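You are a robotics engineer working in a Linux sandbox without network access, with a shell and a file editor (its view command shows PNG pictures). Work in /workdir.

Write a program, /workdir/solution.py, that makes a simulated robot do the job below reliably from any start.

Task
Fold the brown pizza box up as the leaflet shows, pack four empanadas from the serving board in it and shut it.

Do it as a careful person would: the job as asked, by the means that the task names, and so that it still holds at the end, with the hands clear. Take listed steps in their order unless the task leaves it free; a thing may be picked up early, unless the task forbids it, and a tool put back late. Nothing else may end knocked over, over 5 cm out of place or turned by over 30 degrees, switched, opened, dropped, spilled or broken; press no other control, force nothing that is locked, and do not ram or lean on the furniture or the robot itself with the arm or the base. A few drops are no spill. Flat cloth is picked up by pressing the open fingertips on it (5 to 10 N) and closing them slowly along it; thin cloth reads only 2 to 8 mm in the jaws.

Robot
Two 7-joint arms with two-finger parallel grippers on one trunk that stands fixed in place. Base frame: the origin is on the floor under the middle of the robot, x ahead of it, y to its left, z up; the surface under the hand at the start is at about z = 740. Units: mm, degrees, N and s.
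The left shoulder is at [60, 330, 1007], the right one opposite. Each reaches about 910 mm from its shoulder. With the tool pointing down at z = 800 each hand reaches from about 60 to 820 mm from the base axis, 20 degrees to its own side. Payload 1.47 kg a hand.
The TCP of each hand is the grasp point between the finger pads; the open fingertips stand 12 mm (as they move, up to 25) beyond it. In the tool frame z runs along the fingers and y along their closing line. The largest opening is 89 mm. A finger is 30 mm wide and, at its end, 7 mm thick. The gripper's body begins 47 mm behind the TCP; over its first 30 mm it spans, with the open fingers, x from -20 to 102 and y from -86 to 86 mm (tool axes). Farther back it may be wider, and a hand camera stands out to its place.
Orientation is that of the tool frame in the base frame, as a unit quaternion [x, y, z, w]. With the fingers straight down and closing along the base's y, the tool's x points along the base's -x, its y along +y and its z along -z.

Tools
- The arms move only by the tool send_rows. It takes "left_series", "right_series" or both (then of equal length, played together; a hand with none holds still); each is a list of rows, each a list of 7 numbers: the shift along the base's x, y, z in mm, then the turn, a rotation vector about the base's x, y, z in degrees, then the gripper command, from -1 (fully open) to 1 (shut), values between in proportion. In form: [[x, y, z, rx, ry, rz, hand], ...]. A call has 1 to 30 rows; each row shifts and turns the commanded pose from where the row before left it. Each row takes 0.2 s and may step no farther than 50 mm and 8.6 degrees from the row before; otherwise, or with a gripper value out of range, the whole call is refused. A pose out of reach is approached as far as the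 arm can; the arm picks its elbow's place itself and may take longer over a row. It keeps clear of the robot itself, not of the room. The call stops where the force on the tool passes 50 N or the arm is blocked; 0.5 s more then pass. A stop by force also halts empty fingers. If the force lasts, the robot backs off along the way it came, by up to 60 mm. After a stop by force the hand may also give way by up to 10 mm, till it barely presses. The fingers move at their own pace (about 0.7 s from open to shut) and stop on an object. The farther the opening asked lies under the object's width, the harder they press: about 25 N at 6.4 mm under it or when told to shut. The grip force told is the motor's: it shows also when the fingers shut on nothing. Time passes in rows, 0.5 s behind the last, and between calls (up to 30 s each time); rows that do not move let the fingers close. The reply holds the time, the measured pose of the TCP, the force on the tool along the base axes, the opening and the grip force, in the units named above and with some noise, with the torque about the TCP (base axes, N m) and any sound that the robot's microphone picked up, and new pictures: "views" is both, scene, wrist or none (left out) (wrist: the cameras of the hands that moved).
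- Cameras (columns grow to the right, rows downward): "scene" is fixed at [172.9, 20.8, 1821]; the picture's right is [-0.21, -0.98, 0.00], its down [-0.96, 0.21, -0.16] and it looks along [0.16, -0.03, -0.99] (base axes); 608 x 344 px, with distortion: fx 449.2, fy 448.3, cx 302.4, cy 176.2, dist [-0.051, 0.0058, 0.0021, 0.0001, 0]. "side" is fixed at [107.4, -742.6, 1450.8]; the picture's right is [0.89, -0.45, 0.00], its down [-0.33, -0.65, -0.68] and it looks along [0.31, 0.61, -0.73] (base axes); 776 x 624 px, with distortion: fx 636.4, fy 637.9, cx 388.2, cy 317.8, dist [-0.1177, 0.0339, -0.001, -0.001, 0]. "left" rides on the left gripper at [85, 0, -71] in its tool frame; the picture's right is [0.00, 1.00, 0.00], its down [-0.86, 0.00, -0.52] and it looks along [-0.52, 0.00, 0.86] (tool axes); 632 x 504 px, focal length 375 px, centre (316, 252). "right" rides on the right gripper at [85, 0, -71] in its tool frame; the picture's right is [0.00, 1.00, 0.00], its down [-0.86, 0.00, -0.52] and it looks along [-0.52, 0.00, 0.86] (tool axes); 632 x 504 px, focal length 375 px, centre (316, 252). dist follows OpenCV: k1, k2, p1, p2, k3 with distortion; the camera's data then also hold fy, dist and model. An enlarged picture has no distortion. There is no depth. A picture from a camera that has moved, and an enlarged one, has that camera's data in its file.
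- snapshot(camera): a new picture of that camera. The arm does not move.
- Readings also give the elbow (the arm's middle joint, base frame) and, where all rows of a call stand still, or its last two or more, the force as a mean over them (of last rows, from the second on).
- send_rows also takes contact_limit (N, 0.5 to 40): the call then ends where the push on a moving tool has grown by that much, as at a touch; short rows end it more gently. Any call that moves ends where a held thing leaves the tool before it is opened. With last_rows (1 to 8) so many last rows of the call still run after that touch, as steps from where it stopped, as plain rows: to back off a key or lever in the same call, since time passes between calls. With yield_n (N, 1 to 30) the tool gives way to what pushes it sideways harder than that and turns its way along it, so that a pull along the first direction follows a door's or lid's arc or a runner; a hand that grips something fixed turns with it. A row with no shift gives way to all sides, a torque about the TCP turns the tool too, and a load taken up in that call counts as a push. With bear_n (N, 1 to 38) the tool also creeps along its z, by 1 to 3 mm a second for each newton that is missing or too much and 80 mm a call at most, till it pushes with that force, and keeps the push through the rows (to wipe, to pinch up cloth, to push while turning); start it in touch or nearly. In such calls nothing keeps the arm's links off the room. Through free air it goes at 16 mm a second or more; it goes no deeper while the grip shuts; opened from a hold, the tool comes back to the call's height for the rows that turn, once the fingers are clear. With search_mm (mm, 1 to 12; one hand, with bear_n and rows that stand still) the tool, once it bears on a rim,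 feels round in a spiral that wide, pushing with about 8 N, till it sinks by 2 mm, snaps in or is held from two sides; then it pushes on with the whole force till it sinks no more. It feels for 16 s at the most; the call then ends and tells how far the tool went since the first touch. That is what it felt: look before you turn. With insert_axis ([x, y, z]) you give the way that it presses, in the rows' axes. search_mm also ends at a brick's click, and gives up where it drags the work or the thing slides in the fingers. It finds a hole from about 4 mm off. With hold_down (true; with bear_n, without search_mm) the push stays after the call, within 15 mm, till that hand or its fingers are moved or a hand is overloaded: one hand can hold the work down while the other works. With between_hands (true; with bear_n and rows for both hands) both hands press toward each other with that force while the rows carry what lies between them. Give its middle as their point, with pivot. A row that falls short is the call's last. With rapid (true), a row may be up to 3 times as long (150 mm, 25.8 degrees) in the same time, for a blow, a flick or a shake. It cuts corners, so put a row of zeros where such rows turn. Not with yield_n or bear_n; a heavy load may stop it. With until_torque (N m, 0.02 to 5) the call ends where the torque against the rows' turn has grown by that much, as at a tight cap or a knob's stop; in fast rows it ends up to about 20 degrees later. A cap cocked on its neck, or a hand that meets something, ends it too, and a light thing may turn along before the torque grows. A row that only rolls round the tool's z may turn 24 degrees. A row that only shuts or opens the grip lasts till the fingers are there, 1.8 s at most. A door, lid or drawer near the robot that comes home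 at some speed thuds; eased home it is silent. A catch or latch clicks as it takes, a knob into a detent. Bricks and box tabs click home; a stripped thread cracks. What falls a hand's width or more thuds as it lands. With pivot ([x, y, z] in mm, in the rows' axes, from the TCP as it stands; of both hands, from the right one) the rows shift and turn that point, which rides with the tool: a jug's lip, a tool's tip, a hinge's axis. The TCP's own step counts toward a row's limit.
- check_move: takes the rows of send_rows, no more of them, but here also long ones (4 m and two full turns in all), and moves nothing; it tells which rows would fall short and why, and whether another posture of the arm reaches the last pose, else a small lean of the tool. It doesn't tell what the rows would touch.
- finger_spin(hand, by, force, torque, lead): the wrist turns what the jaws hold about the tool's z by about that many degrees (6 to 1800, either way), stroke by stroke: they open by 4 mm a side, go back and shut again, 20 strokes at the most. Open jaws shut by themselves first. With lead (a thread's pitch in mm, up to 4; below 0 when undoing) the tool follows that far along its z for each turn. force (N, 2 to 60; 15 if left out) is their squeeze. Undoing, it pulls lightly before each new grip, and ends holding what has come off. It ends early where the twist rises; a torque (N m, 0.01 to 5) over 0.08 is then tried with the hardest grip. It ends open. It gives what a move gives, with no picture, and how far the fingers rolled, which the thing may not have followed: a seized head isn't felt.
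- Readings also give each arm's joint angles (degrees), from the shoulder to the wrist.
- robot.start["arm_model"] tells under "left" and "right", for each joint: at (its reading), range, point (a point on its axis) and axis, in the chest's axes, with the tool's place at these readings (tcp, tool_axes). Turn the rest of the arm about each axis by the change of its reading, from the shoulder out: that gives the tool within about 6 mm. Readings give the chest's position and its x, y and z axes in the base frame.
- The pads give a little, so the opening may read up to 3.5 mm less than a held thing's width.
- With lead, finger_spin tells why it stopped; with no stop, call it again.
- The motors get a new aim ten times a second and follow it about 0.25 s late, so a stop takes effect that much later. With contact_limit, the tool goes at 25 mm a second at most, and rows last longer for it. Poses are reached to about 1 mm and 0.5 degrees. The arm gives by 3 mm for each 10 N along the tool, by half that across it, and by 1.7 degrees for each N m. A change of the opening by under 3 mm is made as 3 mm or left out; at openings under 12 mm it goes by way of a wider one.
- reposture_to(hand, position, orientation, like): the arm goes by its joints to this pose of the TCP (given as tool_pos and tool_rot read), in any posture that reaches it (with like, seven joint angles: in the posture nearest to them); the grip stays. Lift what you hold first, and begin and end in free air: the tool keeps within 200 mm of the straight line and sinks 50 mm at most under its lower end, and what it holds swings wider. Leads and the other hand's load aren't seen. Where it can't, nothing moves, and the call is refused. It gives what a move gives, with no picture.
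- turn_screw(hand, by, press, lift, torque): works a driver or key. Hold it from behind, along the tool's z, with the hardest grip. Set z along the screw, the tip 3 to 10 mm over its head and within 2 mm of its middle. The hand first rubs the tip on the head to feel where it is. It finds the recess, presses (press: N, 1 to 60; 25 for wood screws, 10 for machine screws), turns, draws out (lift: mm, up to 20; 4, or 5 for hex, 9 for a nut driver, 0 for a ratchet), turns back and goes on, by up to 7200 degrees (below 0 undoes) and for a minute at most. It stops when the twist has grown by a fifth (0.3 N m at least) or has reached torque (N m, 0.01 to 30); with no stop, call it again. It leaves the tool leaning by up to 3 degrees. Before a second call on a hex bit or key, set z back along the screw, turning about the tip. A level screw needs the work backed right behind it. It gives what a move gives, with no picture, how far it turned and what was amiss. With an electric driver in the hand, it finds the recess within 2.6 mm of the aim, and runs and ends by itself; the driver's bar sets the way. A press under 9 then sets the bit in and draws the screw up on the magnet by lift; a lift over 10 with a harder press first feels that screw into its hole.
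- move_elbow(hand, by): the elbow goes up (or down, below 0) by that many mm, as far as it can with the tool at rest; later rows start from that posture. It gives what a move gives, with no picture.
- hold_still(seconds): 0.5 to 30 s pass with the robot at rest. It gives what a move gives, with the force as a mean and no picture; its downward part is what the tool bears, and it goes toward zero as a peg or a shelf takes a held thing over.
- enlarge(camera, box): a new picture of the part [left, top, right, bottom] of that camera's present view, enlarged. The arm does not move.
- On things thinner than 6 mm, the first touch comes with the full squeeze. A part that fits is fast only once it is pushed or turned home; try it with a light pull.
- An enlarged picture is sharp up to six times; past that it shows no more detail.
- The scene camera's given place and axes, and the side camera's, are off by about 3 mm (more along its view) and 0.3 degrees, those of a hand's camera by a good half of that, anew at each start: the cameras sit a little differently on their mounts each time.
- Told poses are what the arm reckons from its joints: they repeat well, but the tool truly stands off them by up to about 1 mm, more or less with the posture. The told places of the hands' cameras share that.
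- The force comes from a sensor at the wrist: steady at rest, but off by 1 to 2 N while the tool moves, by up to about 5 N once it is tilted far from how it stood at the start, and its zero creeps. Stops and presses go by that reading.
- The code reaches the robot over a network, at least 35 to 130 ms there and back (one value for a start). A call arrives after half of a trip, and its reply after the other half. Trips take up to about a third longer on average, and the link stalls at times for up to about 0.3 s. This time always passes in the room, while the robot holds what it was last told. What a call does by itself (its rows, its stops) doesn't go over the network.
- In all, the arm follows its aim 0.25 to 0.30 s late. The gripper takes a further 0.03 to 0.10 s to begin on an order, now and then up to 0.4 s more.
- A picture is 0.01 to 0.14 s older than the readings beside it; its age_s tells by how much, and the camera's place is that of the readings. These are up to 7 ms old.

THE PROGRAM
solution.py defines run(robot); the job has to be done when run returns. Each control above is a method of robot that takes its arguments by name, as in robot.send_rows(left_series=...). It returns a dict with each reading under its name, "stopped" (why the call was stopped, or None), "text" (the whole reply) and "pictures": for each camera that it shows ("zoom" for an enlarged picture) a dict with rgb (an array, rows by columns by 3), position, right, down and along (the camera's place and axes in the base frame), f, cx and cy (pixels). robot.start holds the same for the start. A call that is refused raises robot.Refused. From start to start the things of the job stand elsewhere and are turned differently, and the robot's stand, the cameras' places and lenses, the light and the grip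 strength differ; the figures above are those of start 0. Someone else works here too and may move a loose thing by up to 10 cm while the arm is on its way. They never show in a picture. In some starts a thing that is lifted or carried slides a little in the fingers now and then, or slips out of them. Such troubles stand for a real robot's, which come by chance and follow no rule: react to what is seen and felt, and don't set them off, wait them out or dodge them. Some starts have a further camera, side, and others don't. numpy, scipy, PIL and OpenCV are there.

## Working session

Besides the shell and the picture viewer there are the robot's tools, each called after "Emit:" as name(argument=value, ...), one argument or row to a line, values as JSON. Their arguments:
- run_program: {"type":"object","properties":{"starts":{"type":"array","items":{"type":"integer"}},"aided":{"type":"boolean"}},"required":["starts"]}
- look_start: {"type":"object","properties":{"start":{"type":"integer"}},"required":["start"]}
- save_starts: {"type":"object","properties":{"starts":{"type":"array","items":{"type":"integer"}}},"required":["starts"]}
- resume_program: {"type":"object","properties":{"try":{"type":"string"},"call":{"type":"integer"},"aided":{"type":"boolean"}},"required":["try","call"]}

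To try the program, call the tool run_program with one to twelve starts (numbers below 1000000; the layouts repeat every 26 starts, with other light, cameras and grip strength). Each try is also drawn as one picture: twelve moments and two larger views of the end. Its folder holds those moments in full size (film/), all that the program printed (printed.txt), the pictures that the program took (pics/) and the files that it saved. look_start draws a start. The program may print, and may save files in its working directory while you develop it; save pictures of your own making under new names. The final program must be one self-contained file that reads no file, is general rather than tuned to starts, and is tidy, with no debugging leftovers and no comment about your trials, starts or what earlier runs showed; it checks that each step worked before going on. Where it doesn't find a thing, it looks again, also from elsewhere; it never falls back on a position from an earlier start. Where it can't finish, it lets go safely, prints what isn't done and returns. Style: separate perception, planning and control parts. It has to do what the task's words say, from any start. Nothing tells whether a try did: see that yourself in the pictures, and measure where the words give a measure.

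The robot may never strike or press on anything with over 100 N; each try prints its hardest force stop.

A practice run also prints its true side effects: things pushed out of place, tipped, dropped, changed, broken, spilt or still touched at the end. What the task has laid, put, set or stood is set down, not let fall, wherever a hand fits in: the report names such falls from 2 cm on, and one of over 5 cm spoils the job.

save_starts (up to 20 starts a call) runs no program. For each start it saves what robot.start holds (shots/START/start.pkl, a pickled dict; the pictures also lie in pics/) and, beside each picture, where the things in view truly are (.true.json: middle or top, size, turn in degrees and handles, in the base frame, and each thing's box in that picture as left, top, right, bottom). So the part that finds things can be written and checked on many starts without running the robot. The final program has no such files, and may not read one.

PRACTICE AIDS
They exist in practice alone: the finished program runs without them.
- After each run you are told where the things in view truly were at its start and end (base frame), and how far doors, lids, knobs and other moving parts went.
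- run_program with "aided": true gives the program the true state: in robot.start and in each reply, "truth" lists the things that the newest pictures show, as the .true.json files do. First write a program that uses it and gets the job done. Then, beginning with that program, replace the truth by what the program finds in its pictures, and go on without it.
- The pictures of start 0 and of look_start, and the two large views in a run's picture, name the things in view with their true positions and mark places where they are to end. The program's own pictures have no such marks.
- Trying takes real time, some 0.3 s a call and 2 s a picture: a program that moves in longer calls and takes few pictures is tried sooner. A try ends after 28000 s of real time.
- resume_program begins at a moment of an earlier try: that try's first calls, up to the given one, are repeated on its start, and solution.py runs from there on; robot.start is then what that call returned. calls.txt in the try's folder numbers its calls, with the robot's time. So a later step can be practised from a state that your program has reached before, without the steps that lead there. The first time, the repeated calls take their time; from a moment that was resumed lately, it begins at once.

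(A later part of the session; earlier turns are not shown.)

Emit:
run_program(
  starts=[7,2,24,13,0,25,18,12,17],
  aided=true,
)

```text
start 7: the program ran to its end; ended at 428 s after 351 calls; force stops 0; side effects: none; picture: runs/045_start7/film.png
truly, at the start (base frame, mm): brown pizza box middle [390.0, -146.0, 741.0], turned 163.0 degrees; empanada middle [453.0, 289.0, 766.0], turned 56.0 degrees; brown pizza box inside top [390.0, -148.0, 743.0], turned 163.0 degrees; empanada middle [576.0, 200.0, 766.0], turned 58.0 degrees; empanada middle [389.0, 330.0, 766.0], turned 51.0 degrees; empanada middle [510.0, 238.0, 766.0], turned 49.0 degrees; brown pizza box left back ear middle [498.0, -290.0, 741.0], turned to 0.0 degrees (shut 90.0, open 0.0); brown pizza box left lid wing middle [457.0, -386.0, 741.0], turned to 0.0 degrees (shut 90.0, open 0.0); brown pizza box left side middle [529.0, -189.0, 741.0], turned to 0.0 degrees (shut 90.0, open 0.0); leaflet middle [725.0, -141.0, 873.0], turned -98.0 degrees; brown pizza box back wall middle [359.0, -247.0, 741.0], turned to -0.0 degrees (shut 90.0, open 0.0); brown pizza box lid middle [329.0, -343.0, 741.0], turned to 0.0 degrees (shut 90.0, open 0.0); brown pizza box left front ear middle [561.0, -87.0, 741.0], turned to -0.0 degrees (shut 90.0, open 0.0); serving board middle [484.0, 263.0, 746.0], turned 54.0 degrees; brown pizza box lid flap middle [300.0, -435.0, 741.0], turned to 0.0 degrees (shut 90.0, open 0.0); brown pizza box front wall middle [422.0, -45.0, 741.0], turned to -0.0 degrees (shut 90.0, open 0.0)
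truly, at the end (base frame, mm): brown pizza box middle [390.0, -146.0, 741.0], turned 163.0 degrees; empanada middle [453.0, 290.0, 766.0], turned 56.0 degrees; brown pizza box inside top [390.0, -148.0, 743.0], turned 163.0 degrees; empanada middle [575.0, 200.0, 766.0], turned 57.0 degrees; empanada middle [390.0, 331.0, 766.0], turned 51.0 degrees; empanada middle [509.0, 239.0, 766.0], turned 49.0 degrees; serving board middle [484.0, 263.0, 746.0], turned 54.0 degrees; brown pizza box inner wall middle [438.0, 7.0, 741.0], turned to -0.0 degrees (shut 90.0, open 0.0); brown pizza box wall top middle [430.0, -19.0, 741.0], turned to -0.0 degrees (shut 90.0, open 0.0); brown pizza box left front ear middle [561.0, -87.0, 741.0], turned to -0.0 degrees (shut 90.0, open 0.0); brown pizza box front wall middle [422.0, -45.0, 741.0], turned to -0.0 degrees (shut 90.0, open 0.0); leaflet middle [725.0, -141.0, 873.0], turned -98.0 degrees; brown pizza box right front ear middle [283.0, 0.0, 741.0], turned to -0.0 degrees (shut 90.0, open 0.0); brown pizza box left side middle [529.0, -189.0, 741.0], turned to 0.0 degrees (shut 90.0, open 0.0); brown pizza box left back ear middle [498.0, -290.0, 741.0], turned to 0.0 degrees (shut 90.0, open 0.0); brown pizza box left lid wing middle [457.0, -386.0, 741.0], turned to 0.0 degrees (shut 90.0, open 0.0)
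truly, parts that move: brown pizza box left back ear turns from 90 (shut) to 0 (open) degrees: 0 at the start, 0 to 0 on the way, 0 at the end; brown pizza box left lid wing turns from 90 (shut) to 0 (open) degrees: 0 at the start, 0 to 0 on the way, 0 at the end; brown pizza box left side turns from 90 (shut) to 0 (open) degrees: 0 at the start, 0 to 0 on the way, 0 at the end; brown pizza box back wall turns from 90 (shut) to 0 (open) degrees: -0 at the start, -0 to -0 on the way, -0 at the end; brown pizza box lid turns from 90 (shut) to 0 (open) degrees: 0 at the start, 0 to 0 on the way, 0 at the end; brown pizza box left front ear turns from 90 (shut) to 0 (open) degrees: -0 at the start, -0 to -0 on the way, -0 at the end; brown pizza box lid flap turns from 90 (shut) to 0 (open) degrees: 0 at the start, 0 to 0 on the way, 0 at the end; brown pizza box front wall turns from 90 (shut) to 0 (open) degrees: -0 at the start, -0 to -0 on the way, -0 at the end

start 2: the program ran to its end; ended at 426 s after 351 calls; force stops 0; side effects: none; picture: runs/045_start2/film.png
truly, at the start (base frame, mm): brown pizza box middle [370.0, -91.0, 741.0], turned 178.0 degrees; empanada middle [529.0, 251.0, 766.0], turned 107.0 degrees; brown pizza box inside top [370.0, -93.0, 743.0], turned 178.0 degrees; empanada middle [308.0, 194.0, 766.0], turned 100.0 degrees; empanada middle [457.0, 226.0, 766.0], turned 98.0 degrees; empanada middle [381.0, 216.0, 766.0], turned 105.0 degrees; brown pizza box left side middle [516.0, -96.0, 741.0], turned to 0.0 degrees (shut 90.0, open 0.0); brown pizza box left front ear middle [518.0, 12.0, 741.0], turned to -0.0 degrees (shut 90.0, open 0.0); brown pizza box left back ear middle [512.0, -201.0, 741.0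], turned to 0.0 degrees (shut 90.0, open 0.0); brown pizza box front wall middle [373.0, 14.0, 741.0], turned to -0.0 degrees (shut 90.0, open 0.0); brown pizza box back wall middle [367.0, -197.0, 741.0], turned to -0.0 degrees (shut 90.0, open 0.0); brown pizza box wall top middle [374.0, 42.0, 741.0], turned to -0.0 degrees (shut 90.0, open 0.0); brown pizza box inner wall middle [375.0, 68.0, 741.0], turned to -0.0 degrees (shut 90.0, open 0.0); serving board middle [421.0, 222.0, 746.0], turned 103.0 degrees; brown pizza box left lid wing middle [499.0, -305.0, 741.0], turned to 0.0 degrees (shut 90.0, open 0.0); brown pizza box lid middle [364.0, -298.0, 741.0], turned to 0.0 degrees (shut 90.0, open 0.0)
truly, at the end (base frame, mm): brown pizza box middle [370.0, -91.0, 741.0], turned 178.0 degrees; empanada middle [530.0, 251.0, 766.0], turned 107.0 degrees; brown pizza box inside top [370.0, -93.0, 743.0], turned 178.0 degrees; empanada middle [310.0, 194.0, 766.0], turned 99.0 degrees; empanada middle [458.0, 228.0, 766.0], turned 98.0 degrees; empanada middle [382.0, 218.0, 766.0], turned 104.0 degrees; serving board middle [421.0, 222.0, 746.0], turned 103.0 degrees; brown pizza box inner wall middle [375.0, 68.0, 741.0], turned to -0.0 degrees (shut 90.0, open 0.0); brown pizza box left front ear middle [518.0, 12.0, 741.0], turned to -0.0 degrees (shut 90.0, open 0.0); brown pizza box wall top middle [374.0, 42.0, 741.0], turned to -0.0 degrees (shut 90.0, open 0.0); brown pizza box front wall middle [373.0, 14.0, 741.0], turned to -0.0 degrees (shut 90.0, open 0.0); brown pizza box left side middle [516.0, -96.0, 741.0], turned to 0.0 degrees (shut 90.0, open 0.0); brown pizza box right front ear middle [228.0, 20.0, 741.0], turned to -0.0 degrees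 (shut 90.0, open 0.0); brown pizza box left lid wing middle [499.0, -305.0, 741.0], turned to 0.0 degrees (shut 90.0, open 0.0)
truly, parts that move: brown pizza box left side turns from 90 (shut) to 0 (open) degrees: 0 at the start, 0 to 0 on the way, 0 at the end; brown pizza box left front ear turns from 90 (shut) to 0 (open) degrees: -0 at the start, -0 to -0 on the way, -0 at the end; brown pizza box left back ear turns from 90 (shut) to 0 (open) degrees: 0 at the start, 0 to 0 on the way, 0 at the end; brown pizza box front wall turns from 90 (shut) to 0 (open) degrees: -0 at the start, -0 to -0 on the way, -0 at the end; brown pizza box back wall turns from 90 (shut) to 0 (open) degrees: -0 at the start, -0 to -0 on the way, -0 at the end; brown pizza box wall top turns from 90 (shut) to 0 (open) degrees: -0 at the start, -0 to -0 on the way, -0 at the end; brown pizza box inner wall turns from 90 (shut) to 0 (open) degrees: -0 at the start, -0 to -0 on the way, -0 at the end; brown pizza box left lid wing turns from 90 (shut) to 0 (open) degrees: 0 at the start, 0 to 0 on the way, 0 at the end

start 24: the program ran to its end; ended at 878 s after 491 calls; force stops 0; side effects: none; picture: runs/045_start24/film.png
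truly, at the start (base frame, mm): brown pizza box middle [564.0, -193.0, 741.0], turned 156.0 degrees; empanada middle [513.0, 140.0, 766.0], turned -64.0 degrees; brown pizza box inside top [564.0, -195.0, 743.0], turned 156.0 degrees; empanada middle [580.0, 177.0, 766.0], turned -73.0 degrees; empanada middle [653.0, 199.0, 766.0], turned -66.0 degrees; empanada middle [722.0, 232.0, 766.0], turned -71.0 degrees; brown pizza box right back ear middle [389.0, -230.0, 741.0], turned to 0.0 degrees (shut 90.0, open 0.0); brown pizza box back wall middle [521.0, -290.0, 741.0], turned to -0.0 degrees (shut 90.0, open 0.0); brown pizza box right side middle [431.0, -134.0, 741.0], turned to 0.0 degrees (shut 90.0, open 0.0); serving board middle [615.0, 186.0, 746.0], turned -68.0 degrees; brown pizza box right lid wing middle [355.0, -330.0, 741.0], turned to 0.0 degrees (shut 90.0, open 0.0); brown pizza box lid middle [480.0, -382.0, 741.0], turned to -0.0 degrees (shut 90.0, open 0.0); brown pizza box right front ear middle [475.0, -36.0, 741.0], turned to -0.0 degrees (shut 90.0, open 0.0); brown pizza box front wall middle [607.0, -97.0, 741.0], turned to -0.0 degrees (shut 90.0, open 0.0); brown pizza box wall top middle [618.0, -72.0, 741.0], turned to -0.0 degrees (shut 90.0, open 0.0); brown pizza box left back ear middle [654.0, -349.0, 741.0], turned to 0.0 degrees (shut 90.0, open 0.0)
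truly, at the end (base frame, mm): brown pizza box middle [522.0, -84.0, 741.0], turned 176.0 degrees; brown pizza box inside top [522.0, -85.0, 743.0], turned 176.0 degrees; brown pizza box wall top middle [528.0, -5.0, 790.0], turned to 82.3 degrees (shut 90.0, open 0.0); brown pizza box back wall middle [516.0, -166.0, 766.0], turned to 87.3 degrees (shut 90.0, open 0.0)
truly, parts that move: brown pizza box right back ear turns from 90 (shut) to 0 (open) degrees: 0 at the start, -77.6 to 163.7 on the way, 89.5 at the end; brown pizza box back wall turns from 90 (shut) to 0 (open) degrees: -0 at the start, -0 to 90.5 on the way, 87.3 at the end; brown pizza box right side turns from 90 (shut) to 0 (open) degrees: 0 at the start, 0 to 160.9 on the way, 89.2 at the end; brown pizza box right lid wing turns from 90 (shut) to 0 (open) degrees: 0 at the start, 0 to 172 on the way, 90.7 at the end; brown pizza box lid turns from 90 (shut) to 0 (open) degrees: -0 at the start, -0 to 92.5 on the way, 92.5 at the end; brown pizza box right front ear turns from 90 (shut) to 0 (open) degrees: -0 at the start, -77.6 to 167.8 on the way, 89.6 at the end; brown pizza box front wall turns from 90 (shut) to 0 (open) degrees: -0 at the start, -0 to 91.4 on the way, 89.4 at the end; brown pizza box wall top turns from 90 (shut) to 0 (open) degrees: -0 at the start, -1.1 to 98.4 on the way, 82.3 at the end
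Trouble with folding and locking the front wall: TEST
Trouble with packing four empanadas: a move was cut short: stopped in row 6 (left hand): the held thing left the tool; the commanded pose is now the measured one
The box is packed and shut.

start 13: the program ran to its end; ended at 891 s after 501 calls; force stops 0; side effects: none; picture: runs/045_start13/film.png
truly, at the start (base frame, mm): brown pizza box middle [439.0, -190.0, 741.0], turned 148.0 degrees; empanada middle [488.0, 142.0, 766.0], turned -146.0 degrees; brown pizza box inside top [438.0, -192.0, 743.0], turned 148.0 degrees; empanada middle [439.0, 200.0, 766.0], turned -141.0 degrees; empanada middle [400.0, 266.0, 766.0], turned -148.0 degrees; empanada middle [348.0, 322.0, 766.0], turned -139.0 degrees; serving board middle [418.0, 234.0, 746.0], turned -143.0 degrees; brown pizza box front wall middle [495.0, -100.0, 741.0], turned to -0.0 degrees (shut 90.0, open 0.0); brown pizza box wall top middle [509.0, -77.0, 741.0], turned to -0.0 degrees (shut 90.0, open 0.0); brown pizza box back wall middle [384.0, -280.0, 741.0], turned to -0.0 degrees (shut 90.0, open 0.0); brown pizza box right side middle [315.0, -114.0, 741.0], turned to 0.0 degrees (shut 90.0, open 0.0); brown pizza box inner wall middle [523.0, -54.0, 741.0], turned to -0.0 degrees (shut 90.0, open 0.0); brown pizza box right front ear middle [372.0, -22.0, 741.0], turned to -0.0 degrees (shut 90.0, open 0.0); brown pizza box left side middle [563.0, -266.0, 741.0], turned to 0.0 degrees (shut 90.0, open 0.0); brown pizza box right back ear middle [260.0, -204.0, 741.0], turned to 0.0 degrees (shut 90.0, open 0.0); brown pizza box left front ear middle [619.0, -175.0, 741.0], turned to -0.0 degrees (shut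 90.0, open 0.0)
truly, at the end (base frame, mm): brown pizza box inside top [392.0, -197.0, 743.0], turned -172.0 degrees; brown pizza box lid middle [393.0, -202.0, 789.0], turned to 92.9 degrees (shut 90.0, open 0.0); brown pizza box back wall middle [403.0, -277.0, 766.0], turned to 87.4 degrees (shut 90.0, open 0.0); serving board middle [418.0, 234.0, 746.0], turned -143.0 degrees; brown pizza box wall top middle [381.0, -117.0, 790.0], turned to 83.6 degrees (shut 90.0, open 0.0)
truly, parts that move: brown pizza box front wall turns from 90 (shut) to 0 (open) degrees: -0 at the start, -0 to 90.8 on the way, 89.4 at the end; brown pizza box wall top turns from 90 (shut) to 0 (open) degrees: -0 at the start, -0.1 to 98.1 on the way, 83.6 at the end; brown pizza box back wall turns from 90 (shut) to 0 (open) degrees: -0 at the start, -0 to 90.5 on the way, 87.4 at the end; brown pizza box right side turns from 90 (shut) to 0 (open) degrees: 0 at the start, 0 to 161.1 on the way, 89.2 at the end; brown pizza box inner wall turns from 90 (shut) to 0 (open) degrees: -0 at the start, -0 to 108.5 on the way, 95.5 at the end; brown pizza box right front ear turns from 90 (shut) to 0 (open) degrees: -0 at the start, -78.5 to 167.3 on the way, 89.6 at the end; brown pizza box left side turns from 90 (shut) to 0 (open) degrees: 0 at the start, 0 to 161.1 on the way, 89.9 at the end; brown pizza box right back ear turns from 90 (shut) to 0 (open) degrees: 0 at the start, -78.4 to 163.9 on the way, 89.6 at the end
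Trouble with folding and locking the front wall: TEST
Trouble with packing four empanadas: a move was cut short: stopped in row 1 (left hand): the held thing left the tool; the commanded pose is now the measured one
The box is packed and shut.

start 0: the program ran to its end; ended at 848 s after 454 calls; force stops 0; side effects: none; picture: runs/045_start0/film.png
truly, at the start (base frame, mm): brown pizza box middle [403.0, -128.0, 741.0], turned 168.0 degrees; empanada middle [354.0, 238.0, 766.0], turned 140.0 degrees; brown pizza box inside top [402.0, -130.0, 743.0], turned 168.0 degrees; empanada middle [411.0, 289.0, 766.0], turned 133.0 degrees; empanada middle [306.0, 179.0, 766.0], turned 135.0 degrees; empanada middle [455.0, 351.0, 766.0], turned 142.0 degrees; brown pizza box left front ear middle [567.0, -53.0, 741.0], turned to -0.0 degrees (shut 90.0, open 0.0); leaflet middle [724.0, -73.0, 873.0], turned -79.0 degrees; brown pizza box left side middle [545.0, -159.0, 741.0], turned to 0.0 degrees (shut 90.0, open 0.0); brown pizza box front wall middle [425.0, -25.0, 741.0], turned to -0.0 degrees (shut 90.0, open 0.0); brown pizza box wall top middle [430.0, 2.0, 741.0], turned to -0.0 degrees (shut 90.0, open 0.0); serving board middle [383.0, 266.0, 746.0], turned 138.0 degrees; brown pizza box inner wall middle [436.0, 28.0, 741.0], turned to -0.0 degrees (shut 90.0, open 0.0); brown pizza box left back ear middle [523.0, -261.0, 741.0], turned to 0.0 degrees (shut 90.0, open 0.0); brown pizza box back wall middle [381.0, -232.0, 741.0], turned to -0.0 degrees (shut 90.0, open 0.0); brown pizza box right front ear middle [283.0, 7.0, 741.0], turned to -0.0 degrees (shut 90.0, open 0.0)
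truly, at the end (base frame, mm): brown pizza box middle [364.0, -125.0, 741.0], turned -161.0 degrees; brown pizza box inside top [365.0, -126.0, 743.0], turned -161.0 degrees; brown pizza box back wall middle [392.0, -203.0, 766.0], turned to 87.4 degrees (shut 90.0, open 0.0); brown pizza box right back ear middle [301.0, -230.0, 766.0], turned to 89.4 degrees (shut 90.0, open 0.0); brown pizza box lid middle [367.0, -131.0, 789.0], turned to 93.0 degrees (shut 90.0, open 0.0); serving board middle [383.0, 266.0, 746.0], turned 138.0 degrees
truly, parts that move: brown pizza box left front ear turns from 90 (shut) to 0 (open) degrees: -0 at the start, -76.2 to 167.7 on the way, 89.6 at the end; brown pizza box left side turns from 90 (shut) to 0 (open) degrees: 0 at the start, 0 to 160.5 on the way, 89.7 at the end; brown pizza box front wall turns from 90 (shut) to 0 (open) degrees: -0 at the start, -0 to 91.2 on the way, 89.4 at the end; brown pizza box wall top turns from 90 (shut) to 0 (open) degrees: -0 at the start, -0.6 to 98.3 on the way, 84.2 at the end; brown pizza box inner wall turns from 90 (shut) to 0 (open) degrees: -0 at the start, -1.1 to 109.1 on the way, 94.9 at the end; brown pizza box left back ear turns from 90 (shut) to 0 (open) degrees: 0 at the start, -76.2 to 165 on the way, 89.4 at the end; brown pizza box back wall turns from 90 (shut) to 0 (open) degrees: -0 at the start, -0 to 90.5 on the way, 87.4 at the end; brown pizza box right front ear turns from 90 (shut) to 0 (open) degrees: -0 at the start, -77.5 to 167.5 on the way, 89.6 at the end
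Trouble with folding and locking the front wall: the inner wall won't go down
Trouble with packing four empanadas: a move was cut short: stopped in row 8 (left hand): the held thing left the tool; the commanded pose is now the measured one
The box is packed and shut.

start 25: the program ran to its end; ended at 281 s after 138 calls; force stops 0; side effects: none; picture: runs/045_start25/film.png
truly, at the start (base frame, mm): brown pizza box middle [389.0, -224.0, 741.0], turned -167.0 degrees; empanada middle [457.0, 98.0, 766.0], turned -169.0 degrees; brown pizza box inside top [390.0, -225.0, 743.0], turned -167.0 degrees; empanada middle [452.0, 175.0, 766.0], turned -176.0 degrees; empanada middle [432.0, 248.0, 766.0], turned -167.0 degrees; empanada middle [474.0, 24.0, 766.0], turned -174.0 degrees; serving board middle [453.0, 139.0, 746.0], turned -171.0 degrees; brown pizza box front wall middle [365.0, -121.0, 741.0], turned to -0.0 degrees (shut 90.0, open 0.0); brown pizza box back wall middle [414.0, -327.0, 741.0], turned to -0.0 degrees (shut 90.0, open 0.0); brown pizza box left side middle [531.0, -190.0, 741.0], turned to 0.0 degrees (shut 90.0, open 0.0); brown pizza box wall top middle [359.0, -94.0, 741.0], turned to -0.0 degrees (shut 90.0, open 0.0); brown pizza box inner wall middle [353.0, -68.0, 741.0], turned to -0.0 degrees (shut 90.0, open 0.0); brown pizza box left front ear middle [506.0, -86.0, 741.0], turned to -0.0 degrees (shut 90.0, open 0.0); brown pizza box left back ear middle [555.0, -293.0, 741.0], turned to 0.0 degrees (shut 90.0, open 0.0); brown pizza box right side middle [248.0, -257.0, 741.0], turned to 0.0 degrees (shut 90.0, open 0.0); leaflet middle [693.0, -219.0, 873.0], turned -82.0 degrees
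truly, at the end (base frame, mm): brown pizza box middle [336.0, -235.0, 742.0], turned -177.0 degrees; empanada middle [457.0, 98.0, 766.0], turned -169.0 degrees; brown pizza box inside top [336.0, -237.0, 743.0], turned -177.0 degrees; empanada middle [452.0, 175.0, 766.0], turned -176.0 degrees; empanada middle [432.0, 248.0, 766.0], turned -167.0 degrees; empanada middle [474.0, 24.0, 766.0], turned -174.0 degrees; brown pizza box left back ear middle [474.0, -333.0, 763.0], turned to -1.1 degrees (shut 90.0, open 0.0); brown pizza box left side middle [468.0, -228.0, 763.0], turned to 62.5 degrees (shut 90.0, open 0.0); serving board middle [453.0, 139.0, 746.0], turned -171.0 degrees; brown pizza box back wall middle [341.0, -341.0, 742.0], turned to -0.0 degrees (shut 90.0, open 0.0)
truly, parts that move: brown pizza box front wall turns from 90 (shut) to 0 (open) degrees: -0 at the start, -0 to -0 on the way, 0 at the end; brown pizza box back wall turns from 90 (shut) to 0 (open) degrees: -0 at the start, -0 to -0 on the way, -0 at the end; brown pizza box left side turns from 90 (shut) to 0 (open) degrees: 0 at the start, 0 to 133.9 on the way, 62.5 at the end; brown pizza box wall top turns from 90 (shut) to 0 (open) degrees: -0 at the start, -0 to -0 on the way, -0 at the end; brown pizza box inner wall turns from 90 (shut) to 0 (open) degrees: -0 at the start, -0 to 0.1 on the way, 0 at the end; brown pizza box left front ear turns from 90 (shut) to 0 (open) degrees: -0 at the start, -1.1 to -0 on the way, -1.1 at the end; brown pizza box left back ear turns from 90 (shut) to 0 (open) degrees: 0 at the start, -1.1 to 0 on the way, -1.1 at the end; brown pizza box right side turns from 90 (shut) to 0 (open) degrees: 0 at the start, 0 to 0 on the way, 0 at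 the end
Trouble with folding the far side up: the pictures don't show it done
Trouble with folding the far side up: the pictures don't show it done
Trouble with folding the far side up: the pictures don't show it done
Trouble with folding the far side up: the pictures don't show it done
Not done: folding the far side up; folding the near side up; folding the back ears in; folding the front ears in; folding and locking the front wall; raising the back wall; folding the lid's far wing; folding the lid's near wing; folding the lid's flap; packing four empanadas; shutting the box

start 18: the program ran to its end; ended at 832 s after 430 calls; force stops 0; side effects: none; picture: runs/045_start18/film.png
truly, at the start (base frame, mm): brown pizza box middle [461.0, -176.0, 741.0], turned -147.0 degrees; empanada middle [573.0, 198.0, 766.0], turned -117.0 degrees; brown pizza box inside top [462.0, -178.0, 743.0], turned -147.0 degrees; empanada middle [712.0, 137.0, 766.0], turned -115.0 degrees; empanada middle [640.0, 162.0, 766.0], turned -110.0 degrees; empanada middle [499.0, 219.0, 766.0], turned -108.0 degrees; brown pizza box right side middle [339.0, -256.0, 741.0], turned to 0.0 degrees (shut 90.0, open 0.0); brown pizza box front wall middle [403.0, -88.0, 741.0], turned to -0.0 degrees (shut 90.0, open 0.0); brown pizza box back wall middle [519.0, -264.0, 741.0], turned to -0.0 degrees (shut 90.0, open 0.0); brown pizza box wall top middle [388.0, -65.0, 741.0], turned to -0.0 degrees (shut 90.0, open 0.0); brown pizza box right front ear middle [280.0, -166.0, 741.0], turned to -0.0 degrees (shut 90.0, open 0.0); brown pizza box right back ear middle [397.0, -344.0, 741.0], turned to 0.0 degrees (shut 90.0, open 0.0); brown pizza box inner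 wall middle [373.0, -42.0, 741.0], turned to -0.0 degrees (shut 90.0, open 0.0); red rack hub middle [460.0, 780.0, 754.0], turned -90.0 degrees; brown pizza box left side middle [583.0, -96.0, 741.0], turned to 0.0 degrees (shut 90.0, open 0.0); brown pizza box lid middle [574.0, -348.0, 741.0], turned to 0.0 degrees (shut 90.0, open 0.0)
truly, at the end (base frame, mm): brown pizza box middle [471.0, -115.0, 741.0], turned -179.0 degrees; brown pizza box inside top [471.0, -116.0, 743.0], turned -179.0 degrees; brown pizza box back wall middle [471.0, -197.0, 766.0], turned to 87.3 degrees (shut 90.0, open 0.0); brown pizza box wall top middle [470.0, -36.0, 790.0], turned to 85.2 degrees (shut 90.0, open 0.0); brown pizza box lid middle [471.0, -122.0, 790.0], turned to 92.5 degrees (shut 90.0, open 0.0)
truly, parts that move: brown pizza box right side turns from 90 (shut) to 0 (open) degrees: 0 at the start, 0 to 161.1 on the way, 89.7 at the end; brown pizza box front wall turns from 90 (shut) to 0 (open) degrees: -0 at the start, -0 to 90.8 on the way, 89.4 at the end; brown pizza box back wall turns from 90 (shut) to 0 (open) degrees: -0 at the start, -0 to 90.5 on the way, 87.3 at the end; brown pizza box wall top turns from 90 (shut) to 0 (open) degrees: -0 at the start, -1.6 to 98.4 on the way, 85.2 at the end; brown pizza box right front ear turns from 90 (shut) to 0 (open) degrees: -0 at the start, -78.3 to 167.7 on the way, 89.6 at the end; brown pizza box right back ear turns from 90 (shut) to 0 (open) degrees: 0 at the start, -78.2 to 164.2 on the way, 89.4 at the end; brown pizza box inner wall turns from 90 (shut) to 0 (open) degrees: -0 at the start, -1.2 to 108.9 on the way, 93.9 at the end; brown pizza box left side turns from 90 (shut) to 0 (open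) degrees: 0 at the start, 0 to 161.1 on the way, 90 at the end
Trouble with folding and locking the front wall: the inner wall won't go down
The box is packed and shut.

start 12: the program ran to its end; ended at 862 s after 457 calls; force stops 0; side effects: none; picture: runs/045_start12/film.png
truly, at the start (base frame, mm): brown pizza box middle [547.0, -271.0, 741.0], turned -168.0 degrees; empanada middle [619.0, 118.0, 766.0], turned -130.0 degrees; brown pizza box inside top [548.0, -272.0, 743.0], turned -168.0 degrees; empanada middle [499.0, 212.0, 766.0], turned -132.0 degrees; empanada middle [433.0, 250.0, 766.0], turned -123.0 degrees; empanada middle [556.0, 160.0, 766.0], turned -125.0 degrees; serving board middle [525.0, 186.0, 746.0], turned -127.0 degrees; brown pizza box right front ear middle [382.0, -196.0, 741.0], turned to -0.0 degrees (shut 90.0, open 0.0); brown pizza box right side middle [405.0, -302.0, 741.0], turned to 0.0 degrees (shut 90.0, open 0.0); brown pizza box front wall middle [525.0, -167.0, 741.0], turned to -0.0 degrees (shut 90.0, open 0.0); brown pizza box wall top middle [519.0, -140.0, 741.0], turned to -0.0 degrees (shut 90.0, open 0.0); brown pizza box inner wall middle [513.0, -114.0, 741.0], turned to -0.0 degrees (shut 90.0, open 0.0); brown pizza box right back ear middle [427.0, -404.0, 741.0], turned to 0.0 degrees (shut 90.0, open 0.0); brown pizza box back wall middle [570.0, -374.0, 741.0], turned to -0.0 degrees (shut 90.0, open 0.0); brown pizza box left front ear middle [667.0, -135.0, 741.0], turned to -0.0 degrees (shut 90.0, open 0.0); brown pizza box left side middle [690.0, -240.0, 741.0], turned to 0.0 degrees (shut 90.0, open 0.0)
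truly, at the end (base frame, mm): brown pizza box inside top [472.0, -115.0, 743.0], turned 180.0 degrees; brown pizza box back wall middle [472.0, -196.0, 766.0], turned to 87.4 degrees (shut 90.0, open 0.0); serving board middle [525.0, 186.0, 746.0], turned -127.0 degrees; brown pizza box wall top middle [472.0, -35.0, 790.0], turned to 84.5 degrees (shut 90.0, open 0.0); brown pizza box lid middle [472.0, -120.0, 789.0], turned to 92.8 degrees (shut 90.0, open 0.0)
truly, parts that move: brown pizza box right front ear turns from 90 (shut) to 0 (open) degrees: -0 at the start, -77 to 167.5 on the way, 89.6 at the end; brown pizza box right side turns from 90 (shut) to 0 (open) degrees: 0 at the start, 0 to 160.7 on the way, 89.8 at the end; brown pizza box front wall turns from 90 (shut) to 0 (open) degrees: -0 at the start, -0 to 91.1 on the way, 89.4 at the end; brown pizza box wall top turns from 90 (shut) to 0 (open) degrees: -0 at the start, -0.1 to 98.3 on the way, 84.5 at the end; brown pizza box inner wall turns from 90 (shut) to 0 (open) degrees: -0 at the start, -0 to 108.8 on the way, 94.6 at the end; brown pizza box right back ear turns from 90 (shut) to 0 (open) degrees: 0 at the start, -77 to 166.2 on the way, 89.4 at the end; brown pizza box back wall turns from 90 (shut) to 0 (open) degrees: -0 at the start, -0 to 90.5 on the way, 87.4 at the end; brown pizza box left front ear turns from 90 (shut) to 0 (open) degrees: -0 at the start, -77.2 to 165.4 on the way, 89.6 at the end
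Trouble with folding and locking the front wall: the inner wall won't go down
Trouble with packing four empanadas: a move was cut short: stopped in row 1 (left hand): the held thing left the tool; the commanded pose is now the measured one
Trouble with packing four empanadas: a move was cut short: stopped in row 2 (left hand): the held thing left the tool; the commanded pose is now the measured one
The box is packed and shut.

start 17: the program ran to its end; ended at 821 s after 429 calls; force stops 0; side effects: none; picture: runs/045_start17/film.png
truly, at the start (base frame, mm): brown pizza box middle [451.0, -56.0, 741.0], turned 163.0 degrees; empanada middle [684.0, 237.0, 766.0], turned 94.0 degrees; brown pizza box inside top [451.0, -57.0, 743.0], turned 163.0 degrees; empanada middle [608.0, 228.0, 766.0], turned 85.0 degrees; empanada middle [456.0, 230.0, 766.0], turned 87.0 degrees; empanada middle [532.0, 235.0, 766.0], turned 92.0 degrees; brown pizza box back wall middle [420.0, -156.0, 741.0], turned to -0.0 degrees (shut 90.0, open 0.0); brown pizza box front wall middle [483.0, 45.0, 741.0], turned to -0.0 degrees (shut 90.0, open 0.0); brown pizza box left side middle [590.0, -99.0, 741.0], turned to 0.0 degrees (shut 90.0, open 0.0); brown pizza box wall top middle [491.0, 72.0, 741.0], turned to -0.0 degrees (shut 90.0, open 0.0); brown pizza box right side middle [312.0, -12.0, 741.0], turned to 0.0 degrees (shut 90.0, open 0.0); brown pizza box left back ear middle [559.0, -199.0, 741.0], turned to 0.0 degrees (shut 90.0, open 0.0); brown pizza box right back ear middle [281.0, -112.0, 741.0], turned to 0.0 degrees (shut 90.0, open 0.0); brown pizza box inner wall middle [499.0, 97.0, 741.0], turned to -0.0 degrees (shut 90.0,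 open 0.0); brown pizza box left front ear middle [622.0, 3.0, 741.0], turned to -0.0 degrees (shut 90.0, open 0.0); brown pizza box lid middle [390.0, -252.0, 741.0], turned to -0.0 degrees (shut 90.0, open 0.0)
truly, at the end (base frame, mm): brown pizza box middle [483.0, -122.0, 741.0], turned -175.0 degrees; brown pizza box inside top [483.0, -124.0, 743.0], turned -175.0 degrees; brown pizza box back wall middle [491.0, -205.0, 766.0], turned to 87.3 degrees (shut 90.0, open 0.0); brown pizza box lid middle [484.0, -129.0, 790.0], turned to 92.4 degrees (shut 90.0, open 0.0); serving board middle [572.0, 233.0, 746.0], turned 90.0 degrees
truly, parts that move: brown pizza box back wall turns from 90 (shut) to 0 (open) degrees: -0 at the start, -0 to 90.5 on the way, 87.3 at the end; brown pizza box front wall turns from 90 (shut) to 0 (open) degrees: -0 at the start, -0 to 90.5 on the way, 89.4 at the end; brown pizza box left side turns from 90 (shut) to 0 (open) degrees: 0 at the start, 0 to 161.1 on the way, 89.9 at the end; brown pizza box wall top turns from 90 (shut) to 0 (open) degrees: -0 at the start, -0.1 to 97.8 on the way, 83.2 at the end; brown pizza box right side turns from 90 (shut) to 0 (open) degrees: 0 at the start, 0 to 161 on the way, 89.8 at the end; brown pizza box left back ear turns from 90 (shut) to 0 (open) degrees: 0 at the start, -78.7 to 165.5 on the way, 89.4 at the end; brown pizza box right back ear turns from 90 (shut) to 0 (open) degrees: 0 at the start, -77.9 to 166.1 on the way, 89.4 at the end; brown pizza box inner wall turns from 90 (shut) to 0 (open) degrees: -0 at the start, -0 to 108.9 on the way, 95.9 at the end
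Trouble with folding and locking the front wall: the box isn't as expected
Trouble with folding and locking the front wall: the inner wall won't go down
The box is packed and shut.
```

```bash
cd /workdir && ls && wc -l src/*.py
```

```text
build.py
col.py
crop.py
dev.py
dry.py
e1.py
e10.py
e11.py
e12.py
e13.py
e14.py
e15.py
e16.py
e17.py
e18.py
e19.py
e2.py
e20.py
e21.py
e22.py
e23.py
e24.py
e25.py
e26.py
e27.py
e28.py
e3.py
e4.py
e5.py
e6.py
e7.py
e8.py
e9.py
ed.py
fitk.py
fl.sh
geo.py
h_grip.py
h_mix.py
kin.py
lay.py
lg.sh
lib0.py
mont.py
my
off.py
pics
rect.py
runs
shots
solution.py
src
start0
steps.py
steps_onehand.py
summ.py
t2.py
t3.py
t4.py
t5.py
t6.py
t7.py
t8.py
t9.py
t_fit.py
top.py
  172 src/p0_head.py
  370 src/p1_see.py
  353 src/p2_plan.py
  151 src/p3_ctrl.py
  606 src/p4_job.py
 1652 total
```

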